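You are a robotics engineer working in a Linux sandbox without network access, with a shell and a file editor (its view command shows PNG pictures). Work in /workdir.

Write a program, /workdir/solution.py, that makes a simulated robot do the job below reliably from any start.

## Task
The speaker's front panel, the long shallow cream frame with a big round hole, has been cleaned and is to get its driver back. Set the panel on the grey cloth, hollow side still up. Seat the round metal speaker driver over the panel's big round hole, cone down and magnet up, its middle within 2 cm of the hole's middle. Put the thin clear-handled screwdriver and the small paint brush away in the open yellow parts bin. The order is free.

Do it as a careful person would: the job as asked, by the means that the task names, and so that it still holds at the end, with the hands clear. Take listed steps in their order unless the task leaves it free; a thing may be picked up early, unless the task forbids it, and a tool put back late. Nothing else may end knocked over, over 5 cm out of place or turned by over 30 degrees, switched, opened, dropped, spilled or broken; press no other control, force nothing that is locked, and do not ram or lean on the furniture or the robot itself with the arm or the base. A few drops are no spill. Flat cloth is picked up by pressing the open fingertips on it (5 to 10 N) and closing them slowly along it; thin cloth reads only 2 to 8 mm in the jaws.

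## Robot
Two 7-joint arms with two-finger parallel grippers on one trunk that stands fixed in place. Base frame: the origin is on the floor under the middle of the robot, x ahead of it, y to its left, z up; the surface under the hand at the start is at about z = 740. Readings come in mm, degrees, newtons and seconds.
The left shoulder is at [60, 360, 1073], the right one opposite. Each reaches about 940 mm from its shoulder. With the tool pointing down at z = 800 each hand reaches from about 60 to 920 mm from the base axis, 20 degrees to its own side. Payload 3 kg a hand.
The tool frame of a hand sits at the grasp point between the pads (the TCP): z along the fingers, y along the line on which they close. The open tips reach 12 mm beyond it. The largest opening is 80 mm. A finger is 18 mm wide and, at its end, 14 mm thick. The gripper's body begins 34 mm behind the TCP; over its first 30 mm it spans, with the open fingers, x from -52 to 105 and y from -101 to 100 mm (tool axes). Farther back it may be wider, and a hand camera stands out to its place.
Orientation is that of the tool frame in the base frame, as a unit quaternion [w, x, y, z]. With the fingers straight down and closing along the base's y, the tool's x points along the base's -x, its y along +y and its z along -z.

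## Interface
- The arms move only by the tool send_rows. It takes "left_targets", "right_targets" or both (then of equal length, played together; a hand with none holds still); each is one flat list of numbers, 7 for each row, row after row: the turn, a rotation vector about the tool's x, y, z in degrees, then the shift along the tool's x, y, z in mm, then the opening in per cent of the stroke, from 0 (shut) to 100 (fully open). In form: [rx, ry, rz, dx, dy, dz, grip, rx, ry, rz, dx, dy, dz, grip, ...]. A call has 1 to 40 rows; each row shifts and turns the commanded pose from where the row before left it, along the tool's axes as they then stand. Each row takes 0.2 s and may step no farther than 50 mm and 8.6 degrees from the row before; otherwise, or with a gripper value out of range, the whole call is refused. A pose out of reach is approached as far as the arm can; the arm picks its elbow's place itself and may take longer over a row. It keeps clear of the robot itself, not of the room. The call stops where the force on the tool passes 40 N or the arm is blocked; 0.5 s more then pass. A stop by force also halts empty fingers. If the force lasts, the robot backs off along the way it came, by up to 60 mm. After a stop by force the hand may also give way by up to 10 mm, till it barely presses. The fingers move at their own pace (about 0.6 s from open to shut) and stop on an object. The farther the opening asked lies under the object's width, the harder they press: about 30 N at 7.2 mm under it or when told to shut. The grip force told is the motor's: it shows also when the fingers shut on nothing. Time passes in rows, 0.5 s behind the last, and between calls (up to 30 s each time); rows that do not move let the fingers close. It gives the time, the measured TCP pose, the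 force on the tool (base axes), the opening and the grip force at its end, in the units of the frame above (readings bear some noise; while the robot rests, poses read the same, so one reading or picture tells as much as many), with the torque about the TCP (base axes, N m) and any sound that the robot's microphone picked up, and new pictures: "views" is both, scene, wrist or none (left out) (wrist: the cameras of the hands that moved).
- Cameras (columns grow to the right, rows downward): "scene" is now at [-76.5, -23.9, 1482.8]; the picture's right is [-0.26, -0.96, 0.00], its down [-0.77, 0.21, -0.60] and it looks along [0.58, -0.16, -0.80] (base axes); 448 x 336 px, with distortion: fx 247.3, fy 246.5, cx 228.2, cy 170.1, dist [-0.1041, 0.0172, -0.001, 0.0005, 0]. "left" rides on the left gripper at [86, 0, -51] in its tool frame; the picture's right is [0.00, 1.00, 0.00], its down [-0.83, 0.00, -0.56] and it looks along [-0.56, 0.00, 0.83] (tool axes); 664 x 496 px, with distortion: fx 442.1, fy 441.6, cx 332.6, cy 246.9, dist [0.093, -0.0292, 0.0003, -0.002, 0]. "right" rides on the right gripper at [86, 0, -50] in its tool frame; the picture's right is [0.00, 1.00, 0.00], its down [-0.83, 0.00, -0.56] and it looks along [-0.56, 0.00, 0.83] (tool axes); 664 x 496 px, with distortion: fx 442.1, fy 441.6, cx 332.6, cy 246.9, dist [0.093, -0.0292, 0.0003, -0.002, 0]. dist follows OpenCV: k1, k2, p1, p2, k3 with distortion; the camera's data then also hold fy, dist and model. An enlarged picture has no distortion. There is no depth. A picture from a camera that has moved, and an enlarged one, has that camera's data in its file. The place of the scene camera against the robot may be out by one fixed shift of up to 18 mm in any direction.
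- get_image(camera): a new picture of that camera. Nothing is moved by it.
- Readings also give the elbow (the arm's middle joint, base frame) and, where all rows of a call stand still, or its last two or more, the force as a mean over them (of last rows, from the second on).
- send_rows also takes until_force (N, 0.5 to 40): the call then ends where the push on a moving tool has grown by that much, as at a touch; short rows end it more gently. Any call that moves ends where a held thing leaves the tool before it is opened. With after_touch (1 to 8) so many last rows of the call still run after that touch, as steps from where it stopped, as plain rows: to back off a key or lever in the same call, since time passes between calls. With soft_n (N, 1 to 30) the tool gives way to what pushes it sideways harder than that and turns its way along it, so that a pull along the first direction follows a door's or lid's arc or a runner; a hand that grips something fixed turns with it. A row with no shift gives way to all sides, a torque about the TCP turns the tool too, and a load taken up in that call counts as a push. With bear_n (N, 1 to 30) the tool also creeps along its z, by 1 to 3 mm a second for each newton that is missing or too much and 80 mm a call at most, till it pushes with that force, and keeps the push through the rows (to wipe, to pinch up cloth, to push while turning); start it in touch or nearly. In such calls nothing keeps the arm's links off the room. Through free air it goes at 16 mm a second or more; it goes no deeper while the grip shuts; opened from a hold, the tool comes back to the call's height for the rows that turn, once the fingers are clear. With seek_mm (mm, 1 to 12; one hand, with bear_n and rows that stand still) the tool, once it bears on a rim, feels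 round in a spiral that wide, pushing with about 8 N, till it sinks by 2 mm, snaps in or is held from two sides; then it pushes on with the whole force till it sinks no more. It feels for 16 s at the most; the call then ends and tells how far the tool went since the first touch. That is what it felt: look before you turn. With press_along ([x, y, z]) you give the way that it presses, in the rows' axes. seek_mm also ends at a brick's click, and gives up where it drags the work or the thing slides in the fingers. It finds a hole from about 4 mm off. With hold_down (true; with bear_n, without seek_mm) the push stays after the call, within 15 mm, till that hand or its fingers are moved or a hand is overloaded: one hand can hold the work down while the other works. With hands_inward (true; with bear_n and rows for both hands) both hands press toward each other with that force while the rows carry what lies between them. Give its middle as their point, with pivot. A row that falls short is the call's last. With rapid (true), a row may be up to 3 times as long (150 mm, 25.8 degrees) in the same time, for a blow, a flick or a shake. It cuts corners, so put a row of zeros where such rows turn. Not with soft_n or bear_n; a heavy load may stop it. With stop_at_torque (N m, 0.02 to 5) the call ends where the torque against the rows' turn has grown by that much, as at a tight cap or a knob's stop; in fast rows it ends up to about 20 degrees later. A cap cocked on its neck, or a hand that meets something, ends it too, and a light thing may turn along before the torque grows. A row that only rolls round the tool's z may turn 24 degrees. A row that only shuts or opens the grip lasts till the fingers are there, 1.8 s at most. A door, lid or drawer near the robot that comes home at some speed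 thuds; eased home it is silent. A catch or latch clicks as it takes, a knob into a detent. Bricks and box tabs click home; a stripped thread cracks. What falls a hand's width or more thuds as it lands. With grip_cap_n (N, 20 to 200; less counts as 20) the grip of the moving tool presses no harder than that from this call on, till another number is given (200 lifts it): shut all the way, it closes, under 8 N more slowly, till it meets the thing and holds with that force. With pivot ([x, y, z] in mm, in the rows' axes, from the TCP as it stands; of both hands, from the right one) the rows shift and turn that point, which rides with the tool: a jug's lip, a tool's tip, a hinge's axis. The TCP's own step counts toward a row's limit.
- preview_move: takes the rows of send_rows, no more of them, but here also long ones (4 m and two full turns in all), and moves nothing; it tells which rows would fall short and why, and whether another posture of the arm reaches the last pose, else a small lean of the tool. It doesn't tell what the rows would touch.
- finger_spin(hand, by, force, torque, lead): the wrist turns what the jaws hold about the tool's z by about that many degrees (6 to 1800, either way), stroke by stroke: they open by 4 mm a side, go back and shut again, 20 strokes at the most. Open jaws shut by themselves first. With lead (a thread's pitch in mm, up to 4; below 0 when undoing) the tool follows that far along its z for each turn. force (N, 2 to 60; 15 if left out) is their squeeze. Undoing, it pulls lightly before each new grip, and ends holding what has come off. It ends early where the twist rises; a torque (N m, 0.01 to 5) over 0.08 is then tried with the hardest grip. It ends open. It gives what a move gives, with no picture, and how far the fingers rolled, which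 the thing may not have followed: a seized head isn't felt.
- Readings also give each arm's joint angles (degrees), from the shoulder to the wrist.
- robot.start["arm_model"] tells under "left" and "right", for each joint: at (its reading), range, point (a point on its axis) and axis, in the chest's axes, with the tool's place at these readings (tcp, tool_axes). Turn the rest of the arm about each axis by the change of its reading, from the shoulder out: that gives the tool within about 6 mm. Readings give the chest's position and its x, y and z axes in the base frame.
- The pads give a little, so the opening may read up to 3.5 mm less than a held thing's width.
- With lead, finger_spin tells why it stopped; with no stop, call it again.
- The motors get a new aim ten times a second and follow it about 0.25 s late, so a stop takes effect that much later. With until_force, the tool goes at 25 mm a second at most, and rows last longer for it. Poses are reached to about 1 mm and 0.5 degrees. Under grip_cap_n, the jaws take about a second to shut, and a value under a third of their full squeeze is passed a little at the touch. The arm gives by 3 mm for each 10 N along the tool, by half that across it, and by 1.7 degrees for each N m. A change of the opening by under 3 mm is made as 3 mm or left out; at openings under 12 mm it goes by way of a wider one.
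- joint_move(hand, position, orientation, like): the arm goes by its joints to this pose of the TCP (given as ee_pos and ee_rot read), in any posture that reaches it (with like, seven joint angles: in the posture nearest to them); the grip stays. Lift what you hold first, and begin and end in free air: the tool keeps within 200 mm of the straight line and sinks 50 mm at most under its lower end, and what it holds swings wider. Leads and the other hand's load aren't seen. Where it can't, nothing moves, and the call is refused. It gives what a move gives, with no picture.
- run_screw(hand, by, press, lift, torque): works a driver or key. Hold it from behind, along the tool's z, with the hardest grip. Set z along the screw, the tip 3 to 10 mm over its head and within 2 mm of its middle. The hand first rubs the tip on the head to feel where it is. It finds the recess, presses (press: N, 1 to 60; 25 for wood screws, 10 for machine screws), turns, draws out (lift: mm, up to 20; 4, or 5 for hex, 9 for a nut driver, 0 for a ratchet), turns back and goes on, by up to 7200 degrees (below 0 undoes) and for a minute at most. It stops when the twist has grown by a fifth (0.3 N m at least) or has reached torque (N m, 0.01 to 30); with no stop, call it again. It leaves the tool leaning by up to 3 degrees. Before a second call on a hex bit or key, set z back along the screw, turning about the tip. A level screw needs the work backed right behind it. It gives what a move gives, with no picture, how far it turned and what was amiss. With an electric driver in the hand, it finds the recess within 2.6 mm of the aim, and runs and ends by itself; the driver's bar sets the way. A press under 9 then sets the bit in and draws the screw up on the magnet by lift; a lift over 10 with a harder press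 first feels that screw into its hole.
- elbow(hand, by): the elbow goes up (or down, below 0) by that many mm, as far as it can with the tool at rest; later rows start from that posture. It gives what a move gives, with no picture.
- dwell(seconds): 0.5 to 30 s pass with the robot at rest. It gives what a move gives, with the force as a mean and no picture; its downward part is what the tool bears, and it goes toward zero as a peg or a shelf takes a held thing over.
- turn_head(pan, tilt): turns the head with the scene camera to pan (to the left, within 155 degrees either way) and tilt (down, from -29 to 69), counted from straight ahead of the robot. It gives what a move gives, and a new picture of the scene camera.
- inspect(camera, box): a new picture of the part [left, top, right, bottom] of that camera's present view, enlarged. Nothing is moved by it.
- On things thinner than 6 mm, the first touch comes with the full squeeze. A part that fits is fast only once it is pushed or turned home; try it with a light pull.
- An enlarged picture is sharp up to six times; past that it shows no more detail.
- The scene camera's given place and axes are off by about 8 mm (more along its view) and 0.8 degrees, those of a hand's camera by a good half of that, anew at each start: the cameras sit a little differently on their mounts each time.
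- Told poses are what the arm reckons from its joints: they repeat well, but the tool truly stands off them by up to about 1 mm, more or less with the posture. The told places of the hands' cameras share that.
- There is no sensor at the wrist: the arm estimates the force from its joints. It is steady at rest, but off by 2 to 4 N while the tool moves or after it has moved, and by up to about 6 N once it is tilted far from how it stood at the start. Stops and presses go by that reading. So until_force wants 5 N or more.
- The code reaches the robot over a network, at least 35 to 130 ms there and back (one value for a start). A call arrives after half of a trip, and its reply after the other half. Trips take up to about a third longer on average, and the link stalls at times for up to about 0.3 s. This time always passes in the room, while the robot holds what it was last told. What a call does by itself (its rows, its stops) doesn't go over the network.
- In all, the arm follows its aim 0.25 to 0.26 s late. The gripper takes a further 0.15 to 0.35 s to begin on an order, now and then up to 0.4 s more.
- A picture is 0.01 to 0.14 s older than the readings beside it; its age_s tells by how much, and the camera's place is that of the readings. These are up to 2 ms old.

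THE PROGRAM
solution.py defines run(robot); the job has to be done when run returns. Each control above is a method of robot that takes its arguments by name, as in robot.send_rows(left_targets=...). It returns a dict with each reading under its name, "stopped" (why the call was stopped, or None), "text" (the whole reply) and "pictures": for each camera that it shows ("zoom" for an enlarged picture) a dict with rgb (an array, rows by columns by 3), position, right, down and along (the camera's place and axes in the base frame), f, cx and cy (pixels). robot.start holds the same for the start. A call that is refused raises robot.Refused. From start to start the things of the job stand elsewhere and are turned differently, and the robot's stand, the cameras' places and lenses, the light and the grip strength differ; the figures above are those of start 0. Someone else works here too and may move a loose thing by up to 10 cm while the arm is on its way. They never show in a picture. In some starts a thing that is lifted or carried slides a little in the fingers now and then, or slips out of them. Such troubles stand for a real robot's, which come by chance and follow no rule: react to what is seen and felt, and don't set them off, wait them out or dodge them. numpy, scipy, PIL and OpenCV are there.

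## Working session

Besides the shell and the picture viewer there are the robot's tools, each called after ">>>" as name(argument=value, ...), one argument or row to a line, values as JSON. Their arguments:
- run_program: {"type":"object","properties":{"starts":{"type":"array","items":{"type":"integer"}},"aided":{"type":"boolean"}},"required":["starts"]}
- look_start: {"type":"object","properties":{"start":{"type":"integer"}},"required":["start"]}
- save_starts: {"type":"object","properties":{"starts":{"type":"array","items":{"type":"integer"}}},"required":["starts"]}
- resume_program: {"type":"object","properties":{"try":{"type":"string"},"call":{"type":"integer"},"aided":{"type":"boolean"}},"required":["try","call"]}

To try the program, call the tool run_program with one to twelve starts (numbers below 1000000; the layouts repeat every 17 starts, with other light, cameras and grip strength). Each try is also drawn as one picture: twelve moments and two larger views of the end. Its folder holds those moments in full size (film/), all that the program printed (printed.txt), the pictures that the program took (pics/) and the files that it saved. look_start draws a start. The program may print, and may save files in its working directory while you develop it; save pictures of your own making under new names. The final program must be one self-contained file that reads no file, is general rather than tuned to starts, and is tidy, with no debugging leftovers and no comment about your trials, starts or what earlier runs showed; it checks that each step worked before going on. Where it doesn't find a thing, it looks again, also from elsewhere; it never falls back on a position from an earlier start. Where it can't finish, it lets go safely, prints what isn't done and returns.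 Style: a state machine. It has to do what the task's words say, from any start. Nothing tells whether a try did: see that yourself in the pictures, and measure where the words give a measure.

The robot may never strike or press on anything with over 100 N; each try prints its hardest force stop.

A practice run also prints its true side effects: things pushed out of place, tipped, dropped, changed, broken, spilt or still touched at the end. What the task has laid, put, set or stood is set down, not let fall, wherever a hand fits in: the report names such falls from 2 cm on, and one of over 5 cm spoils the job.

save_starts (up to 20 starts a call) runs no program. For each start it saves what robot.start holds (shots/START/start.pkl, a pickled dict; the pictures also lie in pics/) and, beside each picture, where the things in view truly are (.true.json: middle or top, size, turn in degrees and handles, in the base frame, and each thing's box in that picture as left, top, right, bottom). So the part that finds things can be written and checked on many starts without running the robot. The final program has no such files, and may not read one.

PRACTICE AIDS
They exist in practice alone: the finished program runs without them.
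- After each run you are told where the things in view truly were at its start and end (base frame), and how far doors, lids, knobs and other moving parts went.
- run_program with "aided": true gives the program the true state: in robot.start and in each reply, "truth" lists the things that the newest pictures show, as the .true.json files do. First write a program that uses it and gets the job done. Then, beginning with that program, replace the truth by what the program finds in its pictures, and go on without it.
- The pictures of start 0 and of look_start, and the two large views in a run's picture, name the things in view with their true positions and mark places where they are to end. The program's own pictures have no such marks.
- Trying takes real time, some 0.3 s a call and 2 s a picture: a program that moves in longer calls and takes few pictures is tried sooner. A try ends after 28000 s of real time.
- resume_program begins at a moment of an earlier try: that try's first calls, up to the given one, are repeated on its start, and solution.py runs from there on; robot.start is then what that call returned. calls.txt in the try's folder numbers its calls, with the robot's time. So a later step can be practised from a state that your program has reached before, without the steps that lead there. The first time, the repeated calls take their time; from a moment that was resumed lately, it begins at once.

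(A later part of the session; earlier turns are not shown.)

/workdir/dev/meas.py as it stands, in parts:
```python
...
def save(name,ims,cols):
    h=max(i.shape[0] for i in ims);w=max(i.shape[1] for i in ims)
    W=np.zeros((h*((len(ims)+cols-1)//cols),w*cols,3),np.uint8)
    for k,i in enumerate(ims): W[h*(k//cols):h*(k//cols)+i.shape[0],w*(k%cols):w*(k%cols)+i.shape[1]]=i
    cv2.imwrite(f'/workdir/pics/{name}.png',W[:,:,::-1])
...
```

```bash
cd /workdir && cat src/20_cam.py src/22_shape.py src/25_cal.py src/28_relief.py dev/log.py
```

```text
# ---------------------------------------------------------------- pictures

def told_axes(picture):
    return Rotation.from_matrix(np.array([picture["right"], picture["down"], picture["along"]], float).T).as_matrix()


class View:
    """A picture of a hand's camera, with the hand's frame and opening at that moment."""

    def __init__(self, picture, frame, opening, mount):
        self.rgb = np.ascontiguousarray(picture["rgb"])
        self.frame = frame
        self.focal = np.array([picture["f"], picture.get("fy", picture["f"])], float)
        self.centre = np.array([picture["cx"], picture["cy"]], float) - 0.5
        self.dist = np.array(picture.get("dist", np.zeros(5)), float)
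        self.usable = np.ones(self.rgb.shape[:2], np.uint8)
        self.mount_at(mount)
        for side in (-1, 1):
            self.hide([(x, side * (opening / 2 + y), z) for x in (-11, 11)
                       for y, z in ((-3, 13), (17, 13), (-3, -34), (32, -34))])

    def mount_at(self, mount):
        self.position, self.axes = self.frame[0] + self.frame[1] @ mount[0], self.frame[1] @ mount[1]

    def project(self, points):
        """Pixels of points; those behind the camera or far out of its view fall outside the picture."""
        local = (np.asarray(points, np.float32) - np.float32(self.position)) @ np.float32(self.axes)
        depth = np.maximum(local[..., 2], 1.0)
        x, y = local[..., 0] / depth, local[..., 1] / depth
        r2 = np.minimum(x * x + y * y, 1.0)
        k1, k2, p1, p2, k3 = self.dist.tolist()
        gain = 1 + r2 * (k1 + r2 * (k2 + r2 * k3))
        return np.stack([x * (gain + 2 * p1 * y + 2 * p2 * x) + p2 * r2,
                         y * (gain + 2 * p2 * x + 2 * p1 * y) + p1 * r2], -1) * np.float32(self.focal) + np.float32(self.centre)

    def outline(self, points):
        """A mask of the part of the picture that these points span."""
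        hull = cv2.convexHull(np.int32(np.clip(self.project(points), -1e4, 1e4)))
        return cv2.fillConvexPoly(np.zeros_like(self.usable), hull, 1)

    def hide(self, points):
        """Leaves out what lies behind a body that rides with the hand, given by points in the tool's axes."""
        self.usable &= 1 - self.outline(self.frame[0] + np.array(points) @ self.frame[1].T)

    def rays(self, pixels):
        """Directions of pixels in the camera's own axes."""
        matrix = np.array([[self.focal[0], 0, self.centre[0]], [0, self.focal[1], self.centre[1]], [0, 0, 1]])
        flat = cv2.undistortPoints(np.asarray(pixels, float).reshape(-1, 1, 2), matrix, self.dist)[:, 0]
        rays = np.c_[flat, np.ones(len(flat))]
        return rays / np.linalg.norm(rays, axis=1)[:, None]

    def tones(self, blur):
        """Log brightness, redness and blueness of each pixel."""
        red, green, blue = cv2.split(np.log(cv2.GaussianBlur(np.float32(self.rgb), (0, 0), blur) + 8))
        return cv2.merge([green, red - green, blue - green])

    def lookup(self, mask, points):
        """A picture-sized mask's values at a grid of points; 0 where they aren't in view."""
        return cv2.remap(np.uint8(mask) * self.usable, self.project(points), None, cv2.INTER_NEAREST)


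class Patch:
    """A level grid over a part of the bench."""

    def __init__(self, low, high, cell):
        self.low, self.cell = np.array(low, float), cell
        self.xy = np.stack(np.meshgrid(*(np.arange(a, b, cell, dtype=np.float32) for a, b in zip(low, high)),
                                       indexing="ij"), -1)
        self.size = self.xy.shape[:2]

    def at(self, z):
        return np.dstack([self.xy, np.full(self.size, z, np.float32)])

    def read(self, layer, points, order=1):
        cells = (points[..., :2] - self.low) / self.cell
        return ndimage.map_coordinates(layer, np.moveaxis(cells, -1, 0), order=order, mode="nearest")


# ---------------------------------------------------------------- finding shapes

# An edge's kind: the field that shows it, and the sign of the change toward the edge's left.
KINDS = {"any": ("any", 1), "light": (0, 1), "dark": (0, -1), "red": (1, 1), "green": (1, -1),
         "blue": (2, 1), "yellow": (2, -1)}
TONE_WEIGHTS = np.float32([1, 3, 2])


def line(kind, z, *corners):
    return kind, z, np.array([complex(*corner) for corner in corners])


def arc(kind, z, radius, x=0.0, y=0.0, first=0, last=360):
    return kind, z, complex(x, y) + radius * np.exp(1j * np.radians(np.linspace(first, last, 37)))


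def box(kind, z, half_x, half_y):
    return line(kind, z, (half_x, half_y), (-half_x, half_y), (-half_x, -half_y), (half_x, -half_y), (half_x, half_y))


def flanks(kind, z, *profile):
    """Both sides of a long part, from its half widths along x."""
    return [line(kind, z, *[(x, -half) for x, half in profile]), line(kind, z, *profile[::-1])]


def edge_fields(views, patch, z):
    """Edge strength and direction on a level plane, as complex fields averaged over the views."""
    sums, count = np.zeros((4, *patch.size), np.complex64), np.zeros(patch.size, np.float32)
    for view in views:
        pixels = view.project(patch.at(z))
        seen = cv2.erode(cv2.remap(view.usable, pixels, None, cv2.INTER_NEAREST), np.ones((5, 5)))
        if not seen.any():
            continue
        left, top, wide, tall = cv2.boundingRect(seen)
        part = np.s_[top:top + tall, left:left + wide]
        scale = view.focal[0] * patch.cell * -view.axes[2, 2] / (view.position[2] - z)
        flat = cv2.remap(view.tones(max(0.5 * scale, 0.5)), pixels[part], None, cv2.INTER_LINEAR,
                         borderMode=cv2.BORDER_REPLICATE)
        flat = cv2.GaussianBlur(flat, (0, 0), 0.6) * TONE_WEIGHTS
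        slopes = np.moveaxis(cv2.Sobel(flat, -1, 0, 1) + 1j * cv2.Sobel(flat, -1, 1, 0), -1, 0) / 8
        energy = np.array([cv2.GaussianBlur(np.abs(slope) ** 2, (0, 0), 1.2) for slope in slopes])
        sums[:3][:, *part] += slopes / np.sqrt(energy + 0.03 ** 2) * seen[part]
        sums[3][part] += (slopes ** 2).sum(0) / (energy.sum(0) + 0.04 ** 2) * seen[part]
        count += seen
    return dict(zip((0, 1, 2, "any"), sums / np.maximum(count, 1)), seen=np.minimum(count, 1))


class Shape:
    """Level edges of a thing, by which it is found in pictures.

    A match counts when its score is at least `sure`; for that, about `share` of the edges must be in view.
    """

    def __init__(self, edges, cell, spacing, sure, share=0.7, period=360):
        self.cell, self.sure, self.share, self.period = cell, sure, share, period
        self.layers = {}
        for kind, z, corners in edges:
            lengths = np.r_[0, np.cumsum(np.abs(np.diff(corners)))]
            ends = np.interp(np.linspace(0, lengths[-1], max(1, round(lengths[-1] / spacing)) + 1), lengths, corners)
            field, sign = KINDS[kind]
            normals = 1j * np.diff(ends) / np.abs(np.diff(ends))
            self.layers.setdefault((z, field), []).extend(zip((ends[1:] + ends[:-1]) / 2, sign * normals))
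        self.layers = {key: np.array(samples).T for key, samples in self.layers.items()}
        self.count = sum(samples.shape[1] for samples in self.layers.values())
        self.radius = max(np.abs(spots).max() for spots, _ in self.layers.values())

    def turned(self, headings):
        """For each layer, the spots and what their field should read, at these headings."""
        turn = np.exp(1j * np.radians(headings))[..., None]
        return [(key, spots * turn, (normals * turn) ** (2 if key[1] == "any" else 1))
                for key, (spots, normals) in self.layers.items()]

    def fields(self, views, patch, base):
        return {z: edge_fields(views, patch, base + z) for z in {z for z, _ in self.layers}}

    def candidates(self, views, low, high, base):
        """The best few places between two corners, from a coarse search over all headings."""
        rim = int(self.radius / self.cell) + 2
        patch = Patch(np.subtract(low, rim * self.cell), np.add(high, rim * self.cell), self.cell)
        fields = self.fields(views, patch, base)
        rows, columns = np.subtract(patch.size, 2 * rim)
        best, best_heading = np.full((rows, columns), -np.inf, np.float32), np.zeros((rows, columns))
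        for heading in np.arange(0, self.period, np.degrees(2 * self.cell / self.radius)):
            score = np.zeros((rows, columns), np.complex64)
            for (z, field), spots, reads in self.turned(heading):
                for spot, read in zip(spots / self.cell, np.complex64(reads.conj())):
                    row, column = rim + round(spot.real), rim + round(spot.imag)
                    score += read * fields[z][field][row:row + rows, column:column + columns]
            best_heading[score.real > best] = heading
            best = np.maximum(best, score.real)
        peaks = np.argwhere(best == ndimage.maximum_filter(best, 7))
        peaks = peaks[np.argsort(-best[*peaks.T])[:3]]
        return [np.r_[patch.xy[*peak + rim], best_heading[*peak]] for peak in peaks]

    def refine(self, views, place, base):
        """The score and place of the best match close to a given place; edges out of view count little."""
        reach = self.radius + 6 * self.cell
        patch = Patch(place[:2] - reach, place[:2] + reach, self.cell / 2)
        fields = self.fields(views, patch, base)
        steps = np.array(list(itertools.product(range(-3, 4), repeat=3))) * [1, 1, np.degrees(1.3 / self.radius)]
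        for size in (self.cell / 2, self.cell / 6):
            tries, scores, seen = place + steps * size, 0, 0
            for (z, field), spots, reads in self.turned(tries[:, 2]):
                points = np.stack([spots.real, spots.imag], -1) + tries[:, None, :2]
                scores = scores + (patch.read(fields[z][field], points) * reads.conj()).real.sum(1)
                seen = seen + patch.read(fields[z]["seen"], points).sum(1)
            best = np.argmax(scores)
            place = tries[best]
        return scores[best] / max(seen[best], self.share * self.count), place

    def matches(self, views, low, high, base):
        """Scores and places of the matches between two corners, the best first."""
        return sorted((self.refine(views, place + [0, 0, flip], base) for place in self.candidates(views, low, high, base)
                       for flip in range(0, self.period, 180)), key=lambda match: -match[0])


def brush_shape():
    body = (-53, 12), (-15, 12), (-2, 5.7), (6, 5.8), (25, 8.5), (54, 9.7), (70, 9), (81, 6)
    return Shape([*flanks("any", 6, *body), *flanks("yellow", 6, (-84, 15), (-55, 12.2)),
                  *flanks("dark", 6, (-24, 12), *body[1:4]), *flanks("dark", 6, *body[5:], (85, 0)),
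                  line("yellow", 6, (-85, 14), (-85, -14)), line("blue", 6, (-53, 11), (-53, -11)),
                  line("dark", 6, (-26, 11), (-26, -11)), line("dark", 6, (54, 9), (54, -9))], 2.0, 7, sure=0.72)


def screwdriver_shape():
    body = (-56, 1.8), (-8, 3), (4, 6), (10, 5.3), (60, 5.3)
    return Shape([*flanks("blue", 5, *body), *flanks("any", 5, *body), *flanks("dark", 2, (-68, 1.8), (-57, 1.8)),
                  *flanks("red", 5, (31, 2.8), (43, 2.8)), line("red", 5, (31, 3), (31, -3)),
                  line("red", 5, (43, -3), (43, 3)), line("dark", 2, (-68, 2), (-68, -2)),
                  line("dark", 2, (-57, -2), (-57, 2))], 1.6, 7, sure=0.78)


def panel_shape():
    return Shape([box("any", 18, 116.3, 61.3), box("dark", 18, 113.3, 58.3),
                  arc("light", 12, 43, 8), arc("dark", 12, 39.7, 8),
                  arc("light", 12, 22.6, -66, 18), arc("dark", 12, 19.4, -66, 18),
                  arc("dark", 66, 10, -95.5, -13.7)], 2.4, 14, sure=0.65, share=0.3)


def driver_shape():
    side = np.array([44 - 37j, 46.3, 44 + 37j, 42 + 42j])
    flange = "any", 4, np.r_[np.outer(1j ** np.arange(4), side).ravel(), side[0]]
    screw_holes = [arc("dark", 4, 2.2, x, y) for x in (-36.8, 36.8) for y in (-36.8, 36.8)]
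    return Shape([flange, ("green", *flange[1:]), *screw_holes, arc("any", 14, 38), arc("any", 22, 30.5),
                  arc("any", 47, 19.7), arc("blue", 47, 19.7), arc("any", 47, 7.5)], 2.0, 9, sure=0.6, period=90)


def bin_shape():
    def across(kinds, z, x):
        return [line(kind, z, (x, -np.sign(x) * 62), (x, np.sign(x) * 62)) for kind in kinds]

    sides = [*flanks("any", 125, (-115, 74.7), (115, 74.7)), *flanks("yellow", 125, (-115, 74.7), (115, 74.7)),
             *flanks("dark", 125, (-112, 71.5), (112, 71.5))]
    back = [*across(("any", "light", "yellow"), 125, -117.3), *across(("any", "dark", "yellow"), 115, -107.3)]
    front = [*across(("any", "yellow"), 63, 118), *across(("any", "dark", "yellow"), 70, 112.3)]
    return Shape([*sides, *back, *front, box("any", 3, 113, 70.5)], 3.0, 25, sure=0.62)


def cloth_shape():
    return Shape([box("green", 3, 120, 140), box("blue", 3, 120, 140)], 8.0, 20, sure=0.58, period=180)


def matched_rays(shots):
    """Pairs of lines of sight to the same spots, as (shot, other shot, rays, other rays)."""
    sift = cv2.SIFT_create(3000, contrastThreshold=0.01)
    found = []
    for view in shots:
        points, looks = sift.detectAndCompute(cv2.cvtColor(view.rgb, cv2.COLOR_RGB2GRAY), view.usable)
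        found.append((np.array([point.pt for point in points]), looks))
    pairs = []
    for a, b in itertools.combinations(range(len(shots)), 2):
        if min(len(found[a][0]), len(found[b][0])) < 2:
            continue
        twins = [(best.queryIdx, best.trainIdx)
                 for best, second in cv2.BFMatcher().knnMatch(found[a][1], found[b][1], 2)
                 if best.distance < 0.8 * second.distance]
        if twins:
            here, there = np.array(twins).T
            pairs.append((a, b, shots[a].rays(found[a][0][here]), shots[b].rays(found[b][0][there])))
    return pairs


def calibrate(shots, mount):
    """Finds how a camera sits on its hand from overlapping views: gives the mount and the heights of seen spots."""
    pairs = matched_rays(shots)

    def changed(change):
        return mount[0] + change[:3], mount[1] @ Rotation.from_rotvec(change[3:], degrees=True).as_matrix()

    def crossings(change):
        offset, turn = changed(change)
        gaps, heights = [np.zeros(0)], [np.zeros(0)]
        for a, b, rays_a, rays_b in pairs:
            (at_a, axes_a), (at_b, axes_b) = shots[a].frame, shots[b].frame
            eye_a, eye_b = at_a + axes_a @ offset, at_b + axes_b @ offset
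            u, v = rays_a @ (axes_a @ turn).T, rays_b @ (axes_b @ turn).T
            normal = np.cross(u, v)
            size = np.maximum(np.linalg.norm(normal, axis=1), 1e-9)
            far_a, far_b = ((np.cross(eye_b - eye_a, ray) * normal).sum(1) / size ** 2 for ray in (v, u))
            gaps.append(normal @ (eye_b - eye_a) / size / np.hypot(far_a, far_b) * shots[a].focal[0])
            heights.append(eye_a[2] + u[:, 2] * far_a)
        return np.concatenate(gaps), np.concatenate(heights)

    change = np.zeros(6)
    for gate in (25, 6, 2):
        gaps, heights = crossings(change)
        keep = (np.abs(gaps) < gate) & (np.abs(heights - BENCH_GUESS) < 100)
        change = least_squares(lambda c: np.r_[crossings(c)[0][keep], c / [5, 5, 5, 0.5, 0.5, 0.5]], change,
                               loss="soft_l1", f_scale=gate / 5).x
    gaps, heights = crossings(change)
    keep = (np.abs(gaps) < 1) & (np.abs(heights - BENCH_GUESS) < 100)
    return changed(change), heights[keep]


# ---------------------------------------------------------------- obstacles

# What of the hand, behind its fingers, can meet something from above; in the tool's axes.
PALM = np.vstack([slab((-18, 18), (-101, 101), -34), slab((-31, 31), (-101, 101), -100, 31),
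                  slab((-52, -32), (-17, 17), -46), slab((78, 108), (-14, 14), -50),
                  *[np.c_[radius * unit(np.arange(0, 360, 20)).T, np.full(18, z)]
                    for radius, z in ((44, -110), (44, -150), (60, -190), (60, -230))]])


def fingertips(opening):
    return np.vstack([slab((-9, 9), (y, y + 14), 12) for y in (opening / 2, -opening / 2 - 14)])


class Relief:
    """How high things stand over the bench: bulky dark or yellow ones as the views show them, and known ones."""

    LEVELS = np.arange(25, 280, 10)
    YELLOW_TOP = 130
    LITTER = 20
    HEADROOM = 20

    def __init__(self, bench):
        self.patch, self.bench = Patch(*(SEARCHED + [[-200], [200]]), 6.0), bench
        self.clutter = np.full(self.patch.size, self.YELLOW_TOP)
        self.update([])

    def carve(self, views):
        """Keeps as clutter all room through which no view shows the bare bench."""
        solid = np.ones((len(self.LEVELS), *self.patch.size), bool)
        for view in views:
            green, _, blueness = cv2.split(view.tones(1.5))
            dark = green < np.percentile(green, 90) - 1.1
            low, high = (~ndimage.binary_fill_holes(cv2.morphologyEx(np.uint8(bulky), cv2.MORPH_CLOSE, np.ones((11, 11))))
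                         for bulky in (dark | (blueness < -0.43), dark))
            for level, layer in zip(self.LEVELS, solid):
                layer &= view.lookup(low if level < self.YELLOW_TOP else high, self.patch.at(self.bench + level)) == 0
        self.clutter = np.r_[0, self.LEVELS + 5][np.cumprod(solid, 0).sum(0)]

    def clear(self, area):
        """Drops the clutter in an area, and whatever is left too slim to be real."""
        self.clutter = ndimage.grey_opening(self.clutter * ~area, 4)

    def update(self, things):
        heights = np.max([self.clutter, *(thing.heights(self.patch.at(0), self.bench) for thing in things)], 0)
        self.tight, self.wide = (self.bench + ndimage.maximum_filter(heights, size) for size in (3, 7))

    def overlaps(self, layer, pose, points):
        """How far each of these points of the tool lies under a layer's top."""
        points = pose[:3] + points @ axes_of(pose).T
        return self.patch.read(layer, points, order=0) - points[:, 2], points[:, 2]

    def crowding(self, pose, points):
        """A cost for each of these points of the tool that is in an obstacle, and a smaller one close to it."""
        return sum(weight * (self.overlaps(layer, pose, points)[0] > 3).sum()
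                   for layer, weight in ((self.tight, 0.5), (self.wide, 0.05)))

    def safe_height(self, pose, points):
        """The height from which on these points of the tool pass over everything."""
        overlaps, heights = self.overlaps(self.wide, pose, points)
        return pose[2] + max(overlaps.max(), self.bench + self.LITTER - heights.min()) + self.HEADROOM

    def hides(self, spot, eye):
        sight = np.linspace(spot, eye, 40)[5:]
        return (self.patch.read(self.tight, sight, order=0) > sight[:, 2]).any()



# ---- development logging
import pickle as _pk, time as _tm
_L=open('log.txt','w'); _N=[0]; _JOB=[None]
def _say(*a): print(*a,file=_L,flush=True)
def _r(a,n=0): return ' '.join(f'{x:.{n}f}' for x in np.ravel(a))
def _wrap_state(name):
    f=getattr(Job,name)
    def g(self):
        _JOB[0]=self
        _say(f'== {name.upper()} {self.thing.name if self.thing else ""} t={self.rig.last["clock"]:.0f}')
        try: r=f(self)
        except Exception as e:
            _say('   !!',type(e).__name__,e); raise
        if name=='plan': _say('   plan',self.arm.name,_r(self.grip.pose))
        if name=='survey':
            _say('   bench',round(self.scene.bench,1),*[f'{t.name}({_r(t.place)})' for t in self.scene.things if t.place is not None])
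            np.save('clutter.npy',self.scene.relief.clutter.astype(np.int16))
        if name=='check' and isinstance(self.thing,Tool): _say('   filled',round(self.scene.bin.filled),self.thing.stowed)
        return r
    setattr(Job,name,g)
for _n in ('survey','locate','plan','pick','carry','put','check','recover','finish'): _wrap_state(_n)
_view=Arm.view
def _v(self):
    r=self.rig.robot.get_image(camera=self.name); pic=r['pictures'][self.name]; _N[0]+=1
    _pk.dump({'pic':{k:v for k,v in pic.items() if k!='rgb'},'jpg':cv2.imencode('.png',pic['rgb'][:,:,::-1])[1],'frame':self.frame,'width':self.width,'mount':self.mount,'arm':self.name,'truth':r.get('truth')},open(f'v{_N[0]:02}.pkl','wb'))
    return View(pic,self.frame,self.width,self.mount)
Arm.view=_v
_m=Shape.matches
def _mm(self,views,low,high,base):
    r=_m(self,views,low,high,base); _mm.last=r; return r
Shape.matches=_mm
_rec=Scene.recognise
def _rr(self,thing,view):
    ok=_rec(self,thing,view); _say(f'   v{_N[0]:02} see',thing.name,ok,' / '.join(f'{s:.2f} ({_r(p,1)})' for s,p in _mm.last[:2])); return ok
Scene.recognise=_rr
_run=Arm.run
def _ru(self,goal,step,turn,**o):
    st=self.stance; pred=self.trace(st,[goal]); n=self.rig.last['clock']
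    s=_run(self,goal,step,turn,**o)
    if self.rig.last['clock']!=n:
        q=self.reading('joint angles')
        _say(f'      {self.name[0]} {"feel" if o else "move"} ({_r(goal)}) e=({_r(self.pose[:3]-goal[:3],1)}) w={self.width:.1f} F=({_r(self.reading("force"))}) q=({_r(q)}) dq={np.abs(q-pred[1][1]).max() if pred else -1:.0f}',('STOP '+s[:40]) if s else '')
    return s
Arm.run=_ru
_gr=Arm.grip
def _g(self,o):
    _gr(self,o); _say(f'      {self.name[0]} grip {o:.0f} -> {self.width:.1f} f={float(self.reading("grip_force")):.0f} z={self.pose[2]:.1f}')
Arm.grip=_g
_fills=Bin.fills
def _f(self,view):
    spots = placed(np.vstack([slab((-100, 100), (-65, 65), z) for z in (5, 55)]), self.place, self.base)[None]
    _say(f'   v{_N[0]:02} fills',view.lookup(view.tones(2)[..., 2] < -0.4, spots).sum(),view.lookup(view.usable, spots).sum()); return _fills(self,view)
Bin.fills=_f
```

```bash
cd /workdir && python dev/sum.py runs/012_* ; ls runs/012_start2 | head -60
```

```text
012_start0 | scr l 31,-0/180,-6,0 w10.1 F863 | bru l 46,1/180,-6,5 w17.8 F3126 | pan l -96,-14/-90,0,0 w24.5 touch7.7 | dri l 0,0/0,0,0 w51.1 [PICK: the fingers closed to 51 mm instead of 40] locate | dri l 0,0/270,0,0 | dri l 0,0/270,0,0 | dri l 0,0/270,0,0 w50.2 [PICK: the fingers closed to 50 mm instead of 40] locate | dri l 0,0/180,0,0 w40.6 touch7.4   min scr1.02 bin0.85 bru1.06 pan0.81 clo0.92 dri0.65 dq3 t=298
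012_start1 | scr l 31,-0/180,-6,0 w10.1 touch9.0 F0? locate <v17 no scr 0.54> <v18 no scr 0.52> [LOCATE: the arm fell short] locate <v19 no scr 0.71> [LOCATE: the left arm has no way there] locate survey [SURVEY: the left arm has no way there] locate survey [SURVEY: the left arm has no way there] locate | bru l -44,0/0,-6,0 w24.2 ~0.0 [CARRY: it has slipped out of the fingers] F0? locate | bru l -44,0/0,-6,0 w24.2 ~0.0 [CARRY: it has slipped out of the fingers] F0? locate | bru l -44,0/0,-6,0 <v29 no bru 0.65> [PICK: the fingers don't get down around it] locate | bru l -44,-1/0,-6,5 w22.3 ~0.0 [CARRY: it has slipped out of the fingers] F0? locate | bru l -46,0/0,-18,0 w24.2 fills0.88 F2732 | pan l -96,-14/-90,0,0 w24.4 touch12.4 | dri l 0,0/0,0,0 w50.1 [PICK: the fingers closed to 50 mm instead of 40] locate | dri l 0,0/0,0,0 w40.7 <v48 no pan 0.56> touch9.4 <v49 no dri 0.40> locate | dri l 0,0/0,0,0 w50.1 [PICK: the fingers closed to 50 mm instead of 40] locate | dri r 0,0/0,0,0 w40.7 touch14.5 <v58 no pan 0.61> <v59 no pan 0.56> <v60 no pan 0.61> <v61 no dri 0.49> locate <v62 no dri 0.51> <v63 no dri 0.54>   min scr1.07 bin0.97 bru0.89 pan0.71 clo0.98 dri0.67 dq71 t=497
012_start2 | scr l 31,-0/180,-6,0 w10.2 fills0.91 F840 | bru l 46,-0/180,-6,0 w18.0 F3372 | pan l -96,-14/90,15,0 w24.5 ~22.3 [CARRY: something is in the way] touch7.7 <v26 no pan 0.29> locate <v27 no pan 0.30> <v28 no pan 0.29> <v29 no pan 0.19> <v30 no pan 0.19> <v31 no pan 0.18> <v32 no pan 0.18> survey locate survey locate   min scr1.01 bin1.00 bru1.06 pan0.86 clo0.93 dq23 t=389
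012_start4 | scr l 31,-0/180,-6,0 w10.3 F910 | bru l 46,1/180,-6,5 | bru l 46,-0/180,-6,0 w18.1 F3170 | pan r -96,-14/-90,15,0 w24.4 touch8.4 | dri l 0,0/270,0,0 w40.5 touch6.9   min scr1.00 bin0.99 bru0.75 pan0.83 clo0.92 dri0.77 dq5 t=279
012_start5 | scr l 31,-0/180,-6,0 w10.4 F928 | bru l 48,-0/180,-18,0 w17.9 F3270 | pan l -96,-14/90,30,0 w24.4 touch8.2 | dri l 0,0/90,0,0 w49.6 [PICK: the fingers closed to 50 mm instead of 40] locate | dri l 0,0/180,0,0 w40.6 touch6.5   min scr1.03 bin0.84 bru1.13 pan0.90 clo0.99 dri0.73 dq5 t=268
012_start6 | scr l 31,-0/180,-6,0 w10.2 fills0.50 [PUT: its place isn't under it] fills0.46 [PUT: its place isn't under it] ~0.0 touch36.8 [PUT: it has slipped out of the fingers] F945 | bru l 46,-0/180,-6,0 w17.8 F2691 | pan r -96,-14/-90,0,0 w24.4 ~23.6 ~22.9 touch12.0 [PUT: it doesn't get down to its place] touch11.8 [PUT: it doesn't get down to its place] touch12.2 [PUT: it doesn't get down to its place] touch12.1 [PUT: it doesn't get down to its place] touch12.3 [PUT: it doesn't get down to its place] touch12.1 [PUT: it doesn't get down to its place] locate | pan r -96,-14/90,0,0 w24.4 touch8.0 | dri l 0,0/0,0,0 [PICK: something is in the way] locate <v33 no dri 0.20> <v34 no dri 0.20> survey | dri l 0,0/270,0,0 <v49 no dri 0.57> w51.0 [PICK: the fingers closed to 51 mm instead of 40] locate | dri l 0,0/180,0,0 <v52 no dri 0.56> w40.6 touch7.2   min scr0.98 bin0.96 bru1.11 pan0.72 clo0.90 dri0.63 dq13 t=484
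calls.txt
clutter.npy
film
film.png
log.txt
pics
printed.txt
solution.py
v01.pkl
v02.pkl
v03.pkl
v04.pkl
v05.pkl
v06.pkl
v07.pkl
v08.pkl
v09.pkl
v10.pkl
v11.pkl
v12.pkl
v13.pkl
v14.pkl
v15.pkl
v16.pkl
v17.pkl
v18.pkl
v19.pkl
v20.pkl
v21.pkl
v22.pkl
v23.pkl
v24.pkl
v25.pkl
v26.pkl
v27.pkl
v28.pkl
v29.pkl
v30.pkl
v31.pkl
v32.pkl
v33.pkl
v34.pkl
v35.pkl
v36.pkl
v37.pkl
v38.pkl
v39.pkl
v40.pkl
v41.pkl
v42.pkl
v43.pkl
v44.pkl
v45.pkl
v46.pkl
v47.pkl
v48.pkl
v49.pkl
v50.pkl
v51.pkl
v52.pkl
```

```bash
cd /workdir && grep -n -A28 "== PLAN panel" runs/012_start2/log.txt | cut -c1-190 | head -60; cat runs/012_start2/printed.txt | tail -20 | cut -c1-400
```

```text
94:== PLAN panel t=173
95-   plan left -96 -14 47 90 15 0
96-== PICK panel t=173
97-      l move (280 -452 917 -270 15 0) e=(0.1 0.3 0.6) w=55.8 F=(-1 -1 0) q=(60 65 31 48 -27 58 -188) dq=23 
98-   v24 see panel True 0.96 (374.8 -439.2 0.2) / 0.79 (390.8 -439.2 180.0)
99-      l move (279 -453 917 -270 15 0) e=(-0.4 -0.4 -0.3) w=55.8 F=(-1 -1 -1) q=(60 66 31 48 -27 58 -187) dq=0 
100-      l feel (279 -453 842 -270 15 0) e=(0.7 -0.6 -0.4) w=55.8 F=(-1 0 1) q=(61 72 30 46 -28 52 -187) dq=1 
101-   v25 see panel True 0.86 (374.4 -439.6 0.2) / 0.63 (374.8 -439.6 179.8)
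102-      l feel (279 -453 795 -270 15 0) e=(-0.5 0.2 -0.1) w=55.8 F=(-1 -2 1) q=(62 78 29 42 -29 50 -188) dq=1 
103-      l feel (279 -453 787 -270 15 0) e=(-0.2 0.3 0.3) w=55.8 F=(-1 -1 1) q=(62 79 28 41 -29 50 -188) dq=1 
104-      l grip 0 -> 24.5 f=24 z=787.3
105-== CARRY panel t=190
106-      l move (279 -453 856 -270 15 -0) e=(-0.1 -0.3 -0.7) w=23.9 F=(-1 -2 -1) q=(60 70 30 47 -28 53 -187) dq=1 
107-      l move (376 -56 856 -182 15 0) e=(1.6 -0.1 1.5) w=22.3 F=(-0 -0 -2) q=(50 15 2 137 -34 21 -99) dq=1 
108-      l move (376 -56 856 -182 15 0) e=(-0.5 0.1 -0.2) w=22.3 F=(1 -0 -0) q=(51 15 2 137 -35 21 -98) dq=0 
109-      l feel (376 -56 825 -182 15 0) e=(0.2 -0.2 13.4) w=22.3 F=(-0 -0 -0) q=(51 18 1 136 -37 20 -96) dq=2 STOP stopped in row 6 (left hand): the force 
110-   !! Setback something is in the way
111-== RECOVER panel t=199
112-== CARRY panel t=199
113-      l move (376 -56 827 -182 15 0) e=(-0.8 -1.1 3.4) w=22.3 F=(-3 0 5) q=(52 19 -0 136 -40 18 -93) dq=1 
114-      l move (376 -56 827 -182 15 0) e=(-0.1 0.1 -0.2) w=22.3 F=(-2 -1 6) q=(52 20 -0 136 -40 18 -94) dq=1 
115-      l feel (376 -56 825 -182 15 0) e=(0.0 0.1 -0.4) w=22.3 F=(-1 1 5) q=(52 20 -0 136 -39 18 -94) dq=0 
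116-== PUT panel t=201
117-      l feel (376 -56 800 -182 15 0) e=(-0.4 1.6 -1.9) w=22.3 F=(-0 0 1) q=(53 24 -2 135 -42 16 -91) dq=1 
118-      l feel (376 -56 800 -182 15 0) e=(0.4 -0.6 0.1) w=22.3 F=(-0 0 -1) q=(52 24 -2 134 -42 16 -92) dq=1 
119-      l feel (376 -56 782 -182 15 0) e=(0.9 -0.2 7.7) w=22.3 F=(-0 0 1) q=(54 26 -4 134 -45 14 -88) dq=1 STOP stopped in row 8 (left hand): the force 
120-      l grip 56 -> 56.1 f=0 z=789.5
121-      l feel (376 -56 880 -182 15 0) e=(-0.3 0.4 0.1) w=56.1 F=(1 1 -2) q=(48 12 5 138 -32 24 -101) dq=0 
122-== CHECK panel t=211
Carry, panel: something is in the way
Not done: the panel in or on the cloth; the driver in or on the panel
```

View /workdir/runs/012_start2/film.png

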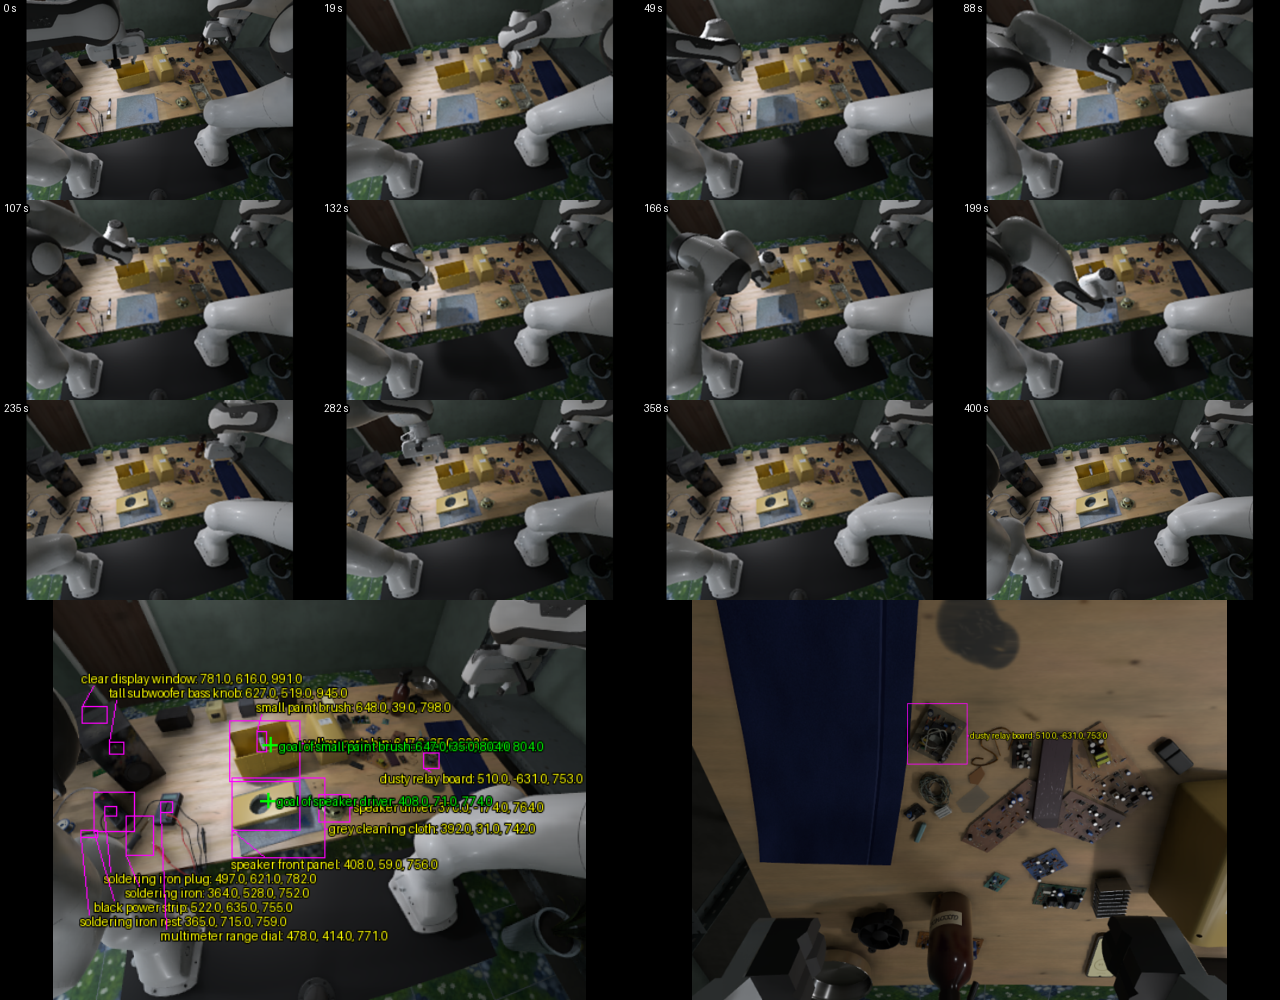

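```bash
cd /workdir && ls runs/012_start2/film runs/012_start6/film; grep -n -A45 "== PLAN panel" runs/012_start6/log.txt | cut -c1-170 | head -50; cat dev/mont.py
```

```text
runs/012_start2/film:
00_0s.png
01_19s.png
02_49s.png
03_88s.png
04_107s.png
05_132s.png
06_166s.png
07_199s.png
08_235s.png
09_282s.png
10_358s.png
11_400s.png

runs/012_start6/film:
00_0s.png
01_20s.png
02_48s.png
03_87s.png
04_116s.png
05_141s.png
06_180s.png
07_216s.png
08_279s.png
09_335s.png
10_420s.png
11_491s.png
117:== PLAN panel t=200
118-      l move (400 600 1130 -0 0 0) e=(-1.8 -0.1 2.2) w=79.8 F=(-1 -2 -2) q=(-4 -29 -27 135 -13 72 -24) dq=1 
119-      l move (400 600 1130 -0 0 0) e=(0.6 -0.6 -0.3) w=79.8 F=(-1 1 -1) q=(-4 -29 -27 136 -14 71 -24) dq=0 
120-      l feel (400 600 1130 -0 0 0) e=(-0.5 0.0 -0.3) w=79.8 F=(-2 -0 -3) q=(-4 -28 -27 135 -13 71 -24) dq=0 
121-   plan right -96 -14 47 -90 0 0
122-== PICK panel t=206
123-      r move (434 -405 1050 84 0 0) e=(0.1 0.1 -0.3) w=55.9 F=(-0 -1 0) q=(23 -33 -28 150 -17 60 -77) dq=1 
124-      r feel (434 -405 915 84 0 0) e=(0.1 -0.3 0.4) w=55.9 F=(-0 1 0) q=(27 -16 -36 160 -17 34 -78) dq=1 
125-   v27 see panel True 0.87 (337.6 -407.6 173.8) / 0.73 (321.6 -405.6 353.5)
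126-      r move (434 -404 915 84 0 0) e=(-0.3 -0.2 -0.7) w=55.9 F=(-1 1 0) q=(27 -16 -37 160 -16 34 -78) dq=0 
127-      r feel (434 -404 840 84 0 0) e=(-0.2 -0.3 -0.6) w=55.9 F=(-0 1 0) q=(33 2 -39 160 3 18 -93) dq=2 
128-   v28 see panel True 0.82 (338.0 -406.8 172.6) / 0.65 (322.8 -403.6 346.1)
129-      r feel (434 -404 793 84 0 0) e=(-0.5 0.0 0.5) w=55.9 F=(0 2 1) q=(24 13 -24 158 29 12 -112) dq=6 
130-      r feel (434 -404 785 84 0 0) e=(0.1 0.0 0.7) w=55.9 F=(-0 2 1) q=(21 15 -21 157 32 11 -114) dq=0 
131-      r grip 0 -> 24.4 f=34 z=786.1
132-== CARRY panel t=226
133-      r move (434 -404 855 84 -0 0) e=(-0.3 0.2 -0.4) w=24.0 F=(-0 1 -2) q=(31 -2 -39 161 -2 21 -89) dq=9 
134-      r move (356 187 855 177 0 0) e=(1.7 0.1 -2.7) w=23.6 F=(-1 -0 -2) q=(65 30 -4 111 3 39 -118) dq=2 
135-      r move (356 187 855 177 0 0) e=(0.3 0.2 0.5) w=23.6 F=(-1 0 -2) q=(66 30 -4 111 3 39 -118) dq=0 
136-      r feel (356 187 824 177 0 0) e=(-0.5 -0.3 -0.2) w=23.6 F=(1 1 0) q=(66 33 -5 111 4 36 -118) dq=1 
137-== PUT panel t=236
138-      r feel (356 187 799 177 0 0) e=(0.1 -0.3 12.0) w=22.9 F=(-1 2 2) q=(66 34 -4 111 4 34 -118) dq=2 STOP stopped in row 5 (right hand): the force
139-   !! Setback it doesn't get down to its place
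140-== RECOVER panel t=237
141-== CARRY panel t=237
142-      r move (356 186 826 177 0 -0) e=(0.0 0.2 -0.5) w=22.9 F=(1 2 -1) q=(66 33 -4 111 4 36 -118) dq=0 
143-      r feel (356 187 824 177 0 0) e=(-0.0 -0.2 0.1) w=22.9 F=(1 2 -1) q=(66 33 -4 111 4 36 -118) dq=0 
144-== PUT panel t=239
145-      r feel (356 187 799 177 0 0) e=(-0.5 1.0 11.8) w=22.9 F=(0 2 2) q=(65 35 -4 111 4 35 -118) dq=1 STOP stopped in row 6 (right hand): the force
146-   !! Setback it doesn't get down to its place
147-== RECOVER panel t=240
148-== CARRY panel t=240
149-      r move (355 188 826 177 -0 -0) e=(0.2 -0.4 -0.8) w=22.9 F=(1 1 -2) q=(65 33 -4 111 3 36 -118) dq=0 
150-      r move (356 187 826 177 0 0) e=(0.6 -0.5 0.6) w=22.9 F=(0 1 -2) q=(65 33 -4 111 3 36 -118) dq=0 
151-      r feel (356 187 824 177 0 0) e=(-0.3 -0.2 0.5) w=22.9 F=(0 1 -2) q=(65 33 -4 111 3 36 -118) dq=0 
152-== PUT panel t=243
153-      r feel (356 187 799 177 0 0) e=(0.3 0.4 12.2) w=22.9 F=(-0 1 1) q=(65 35 -3 111 3 35 -118) dq=1 STOP stopped in row 5 (right hand): the force
154-   !! Setback it doesn't get down to its place
155-== RECOVER panel t=245
156-== CARRY panel t=245
157-      r move (356 187 826 177 -0 -0) e=(-0.2 -0.1 -0.7) w=22.9 F=(0 1 -2) q=(65 33 -3 111 3 37 -118) dq=0 
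158-      r move (356 187 826 177 0 0) e=(-0.4 -0.1 0.4) w=22.9 F=(0 1 -2) q=(65 33 -3 111 3 36 -117) dq=0 
159-      r feel (356 187 824 177 0 0) e=(-0.2 -0.3 0.4) w=22.9 F=(-0 1 -0) q=(65 33 -3 111 3 36 -118) dq=0 
160-== PUT panel t=247
161-      r feel (356 187 799 177 0 0) e=(0.6 0.7 12.1) w=22.5 F=(-1 2 0) q=(64 35 -3 110 2 35 -117) dq=2 STOP stopped in row 5 (right hand): the force
162-   !! Setback it doesn't get down to its place
--
188:== PLAN panel t=273
189-   plan right -96 -14 47 90 0 0
190-== PICK panel t=273
import sys
from PIL import Image
out=sys.argv[1]; cols=int(sys.argv[2]); fs=sys.argv[3:]
ims=[Image.open(f).convert('RGB') for f in fs]
w=max(i.width for i in ims);h=max(i.height for i in ims)
W=Image.new('RGB',(w*cols,h*((len(ims)+cols-1)//cols)))
for i,im in enumerate(ims): W.paste(im,(w*(i%cols),h*(i//cols)))
if W.width>2000: W=W.resize((2000,int(W.height*2000/W.width)),Image.LANCZOS)
W.save(out)
```

```bash
cd /workdir && python - <<'E'
from PIL import Image
a=Image.open('runs/012_start2/film/07_199s.png'); print(a.size)
b=Image.open('runs/012_start2/film/08_235s.png'); c=Image.open('runs/012_start2/film/06_166s.png')
W=Image.new('RGB',(1500,500))
for i,im in enumerate((c,a,b)):
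    s=im.size[0]/448
    W.paste(im.crop((int(150*s),int(110*s),int(330*s),int(290*s))).resize((500,500),Image.LANCZOS),(500*i,0))
W.save('/tmp/a.png')
E
sed -n 1,200p runs/012_start2/calls.txt | cut -c1-200 | sed -n '95,112p'; grep -n "bench" runs/012_start2/log.txt
```

```text
(640, 400)
95 183.9 s get_image
96 187.0 s send_rows
97 188.4 s send_rows
98 190.5 s send_rows
99 192.3 s send_rows
100 196.5 s send_rows
101 197.2 s send_rows
102 199.0 s send_rows
103 199.8 s send_rows
104 200.6 s send_rows
105 201.4 s send_rows
106 202.9 s send_rows
107 203.7 s send_rows
108 205.8 s send_rows
109 207.0 s send_rows
110 211.2 s send_rows
111 213.0 s send_rows
112 213.8 s send_rows
29:   bench 739.8 cloth(366 40 -2) bin(646 36 97) screwdriver(393 -153 50) brush(415 231 358) panel(376 -439 0) driver(353 -288 19)
175:   bench 738.7 cloth(391 31 6) bin(648 36 98) screwdriver(293 412 44) brush(290 314 27) panel(392 -439 180) driver(353 -288 19)
211:   bench 738.6 cloth(391 31 6) bin(648 36 98) screwdriver(293 412 44) brush(290 314 27) panel(392 -439 180) driver(353 -288 19)
```

View /tmp/a.png

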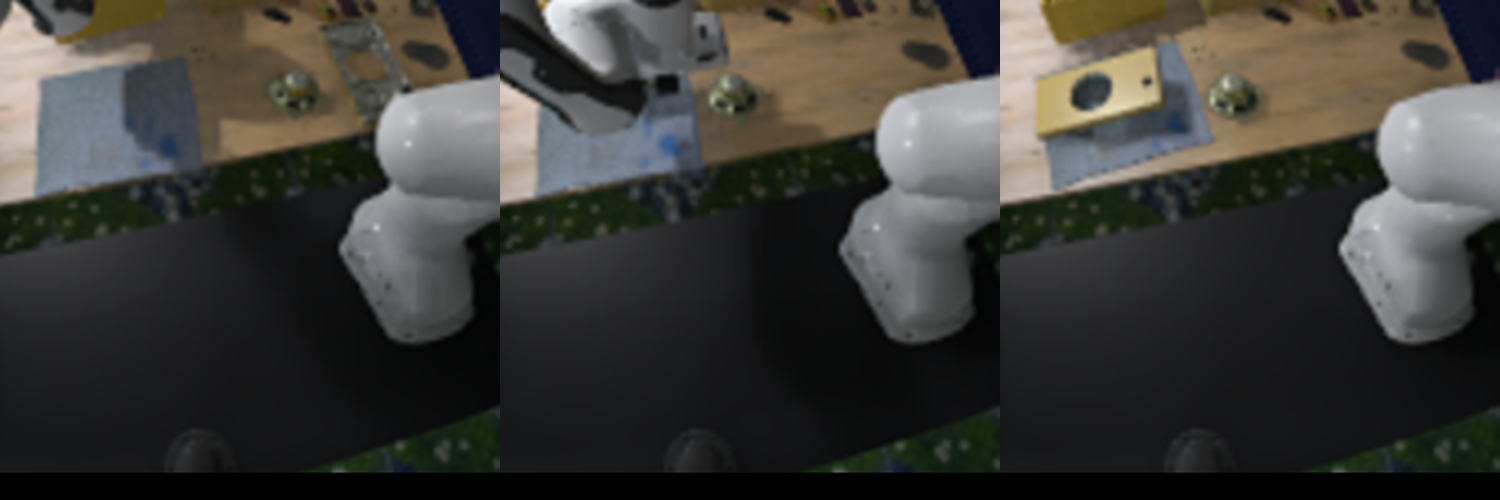

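```bash
cd /workdir && awk '$2>220 && $2<242' runs/012_start6/calls.txt; awk '$2>186 && $2<212' runs/012_start2/calls.txt | head -3; cat build.sh; cat dev/common.py | head -60
```

```text
112 220.1 s get_image
113 223.2 s send_rows
114 224.5 s send_rows
115 225.7 s send_rows
116 227.4 s send_rows
117 232.8 s send_rows
118 233.7 s send_rows
119 235.6 s send_rows
120 237.1 s send_rows
121 238.1 s send_rows
122 238.8 s send_rows
123 240.5 s send_rows
124 241.5 s send_rows
96 187.0 s send_rows
97 188.4 s send_rows
98 190.5 s send_rows
#!/bin/bash
cd /workdir; if [ "$1" = final ]; then cat src/*.py > solution.py; else cat src/*.py dev/log.py > solution.py; fi; python -m py_compile solution.py
import sys,glob,pickle,os,time
sys.path.insert(0,'/workdir')
import numpy as np, cv2
ns={}
exec(compile(''.join(open(f).read() for f in sorted(glob.glob('/workdir/src/*.py'))),'/workdir/solution.py','exec'),ns)
globals().update(ns)
def load(f): return pickle.load(open(f,'rb'))
def told_mount(d):
    p,R=d['frame']; return R.T@(d['pic']['position']-p), R.T@told_axes(d['pic'])
def mview(d,mount): return View(d['pic'],d['frame'],d['width'],mount)
MOUNTS=load('/workdir/dev/mounts.pkl')
NAMES={'panel':'speaker front panel','driver':'speaker driver','sd':'clear tester screwdriver','bin':'yellow parts bin','brush':'small paint brush','cloth':'grey cleaning cloth','seat':'front panel driver seat','cab':'yellow speaker cabinet'}
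def places(T):
    P={}
    for k,n in NAMES.items():
        t=T.get(n)
        if t is None: continue
        c=t.get('centre') or t.get('top'); y=t.get('yaw') or (-2.3 if k=='cloth' else 0)
        y={'panel':y+90,'sd':y-90,'bin':y-90,'cab':y+90,'seat':y+90}.get(k,y)
        P[k]=np.array([c[0],c[1],wrap(y)],float)
    return P
def scene(s):
    V={};T={}
    for f in sorted(glob.glob(f'/workdir/data/{s}/[lr]_*.pkl')):
        d=load(f);k=os.path.basename(f)[:-4]
        V[k]=mview(d,MOUNTS[s,k[0]])
        for t in d['truth']: T[t['name']]=t
    return V,places(T),T
```

```bash
cd /workdir && cat > solution.py <<'E'
import numpy as np, cv2
from scipy.spatial.transform import Rotation
def save(r,cam,name): cv2.imwrite(name,r['pictures'][cam]['rgb'][:,:,::-1])
def tr(r):
    for t in r.get('truth') or []:
        if 'panel' in t['name']: print('   ',t)
def quat(yaw,pitch):
    R=Rotation.from_euler('ZY',[yaw,pitch],degrees=True).as_matrix()@np.diag([-1.,1,-1])
    return list(np.roll(Rotation.from_matrix(R).as_quat(),1))
def run(robot):
    print(list(robot.start.keys()))
    r=robot.get_image(camera='right'); save(r,'right','a_right.png'); tr(r); print(r['right_ee_pos'],r['right_width'])
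    r=robot.joint_move(hand='left',position=[420,560,900],orientation=quat(-90,-25))
    r=robot.get_image(camera='left'); save(r,'left','a_left.png'); tr(r)
    r=robot.get_image(camera='scene'); save(r,'scene','a_scene.png'); tr(r)
E
```

```text
(no output)
```

>>> resume_program(
  try="012_start6",
  call=119,
  aided=true,
)

```text
start 6: the program crashed; ended at 236 s after 1 calls; force stops 0; side effects: panel is still touched; picture: runs/013_start6/film.png
truly, at the start (base frame, mm): speaker front panel middle [337.0, -409.0, 773.0], turned 84.0 degrees; grey cleaning cloth middle [366.0, 91.0, 742.0], its own corners [[247.0, 238.0, 743.0], [238.0, -42.0, 741.0], [479.0, -53.0, 743.0], [487.0, 228.0, 743.0]], 100% lying open; speaker driver middle [359.0, -239.0, 764.0], turned 7.0 degrees; front panel driver seat top [329.0, -408.0, 752.0], turned 84.0 degrees; clear tester screwdriver middle [392.0, -103.0, 745.0], turned 140.0 degrees; yellow parts bin middle [648.0, 146.0, 802.0], turned 97.0 degrees; small paint brush middle [715.0, 357.0, 745.0], turned 114.0 degrees; memory stick cap middle [530.0, -276.0, 746.0], turned -41.0 degrees; yellow charger board middle [530.0, -365.0, 751.0], turned -153.0 degrees; black memory stick middle [545.0, -260.0, 746.0], turned -41.0 degrees; tan tone board middle [576.0, -345.0, 748.0], turned -137.0 degrees; yellow speaker cabinet middle [694.0, -168.0, 797.0], turned -84.0 degrees; maroon cover plate middle [585.0, -420.0, 746.0], turned -180.0 degrees; brown amplifier board middle [654.0, -362.0, 746.0], turned -122.0 degrees; small volume board middle [537.0, -465.0, 748.0], turned -177.0 degrees; driver screw middle [474.0, -108.0, 742.0], turned 103.0 degrees
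truly, at the end (base frame, mm): speaker front panel middle [392.0, 94.0, 799.0], turned -171.0 degrees; grey cleaning cloth middle [366.0, 92.0, 743.0], its own corners [[247.0, 238.0, 743.0], [251.0, -35.0, 742.0], [477.0, -53.0, 743.0], [487.0, 227.0, 743.0]], 100% lying open; speaker driver middle [295.0, -74.0, 764.0], turned 50.0 degrees; front panel driver seat top [399.0, 86.0, 780.0], turned -171.0 degrees; yellow parts bin middle [648.0, 145.0, 802.0], turned 96.0 degrees; small paint brush middle [653.0, 150.0, 805.0], turned 97.0 degrees; black test probe middle [339.0, 330.0, 747.0], turned -83.0 degrees; black test lead middle [310.0, 368.0, 742.0]; red test lead middle [305.0, 394.0, 743.0]; tall subwoofer bass knob middle [627.0, 569.0, 945.0], turned to 0.0 degrees (shut 0.0, open 270.0); red test probe middle [314.0, 473.0, 747.0], turned -52.0 degrees; multimeter range dial middle [478.0, 464.0, 771.0], turned to 0.0 degrees (shut 0.0, open 338.0); digital multimeter middle [480.0, 464.0, 754.0], turned -99.0 degrees; soldering iron cord middle [344.0, 500.0, 696.0]; soldering iron plug middle [497.0, 671.0, 782.0], turned -138.0 degrees; soldering iron middle [364.0, 578.0, 752.0], turned -120.0 degrees
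truly, parts that move: tall subwoofer bass knob turns from 0 (shut) to 270 (open) degrees: 0 at the start, 0 to 0 on the way, 0 at the end; multimeter range dial turns from 0 (shut) to 338 (open) degrees: 0 at the start, 0 to 0 on the way, 0 at the end
['stopped', 'text', 'clock', 'left_ee_pos', 'left_ee_rot', 'left_force', 'left_ft_torque', 'left_width', 'left_grip_force', 'left_joint angles', 'left_elbow', 'right_ee_pos', 'right_ee_rot', 'right_force', 'right_ft_torque', 'right_width', 'right_grip_force', 'right_joint angles', 'right_elbow', "right joints allow a turn about the tool's z of", 'chest position', 'chest axes', 'head pan, tilt', 'truth', 'pictures', 'arm_model']
    {'name': 'speaker front panel', 'centre': [392.0, 94.0, 799.0], 'size': [122.0, 232.0, 66.0], 'yaw': -171.0, 'tilt': 18, 'foot_top_z': [744.0, 854.0]}
    {'name': 'front panel driver seat', 'top': [399.0, 86.0, 780.0], 'size': [92.0, 92.0], 'yaw': -171.0}
Traceback (most recent call last):
  File "solution.py", line 12, in run
    r=robot.get_image(camera='right'); save(r,'right','a_right.png'); tr(r); print(r['right_ee_pos'],r['right_width'])
                                                                                   ~^^^^^^^^^^^^^^^^
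KeyError: 'right_ee_pos'
```

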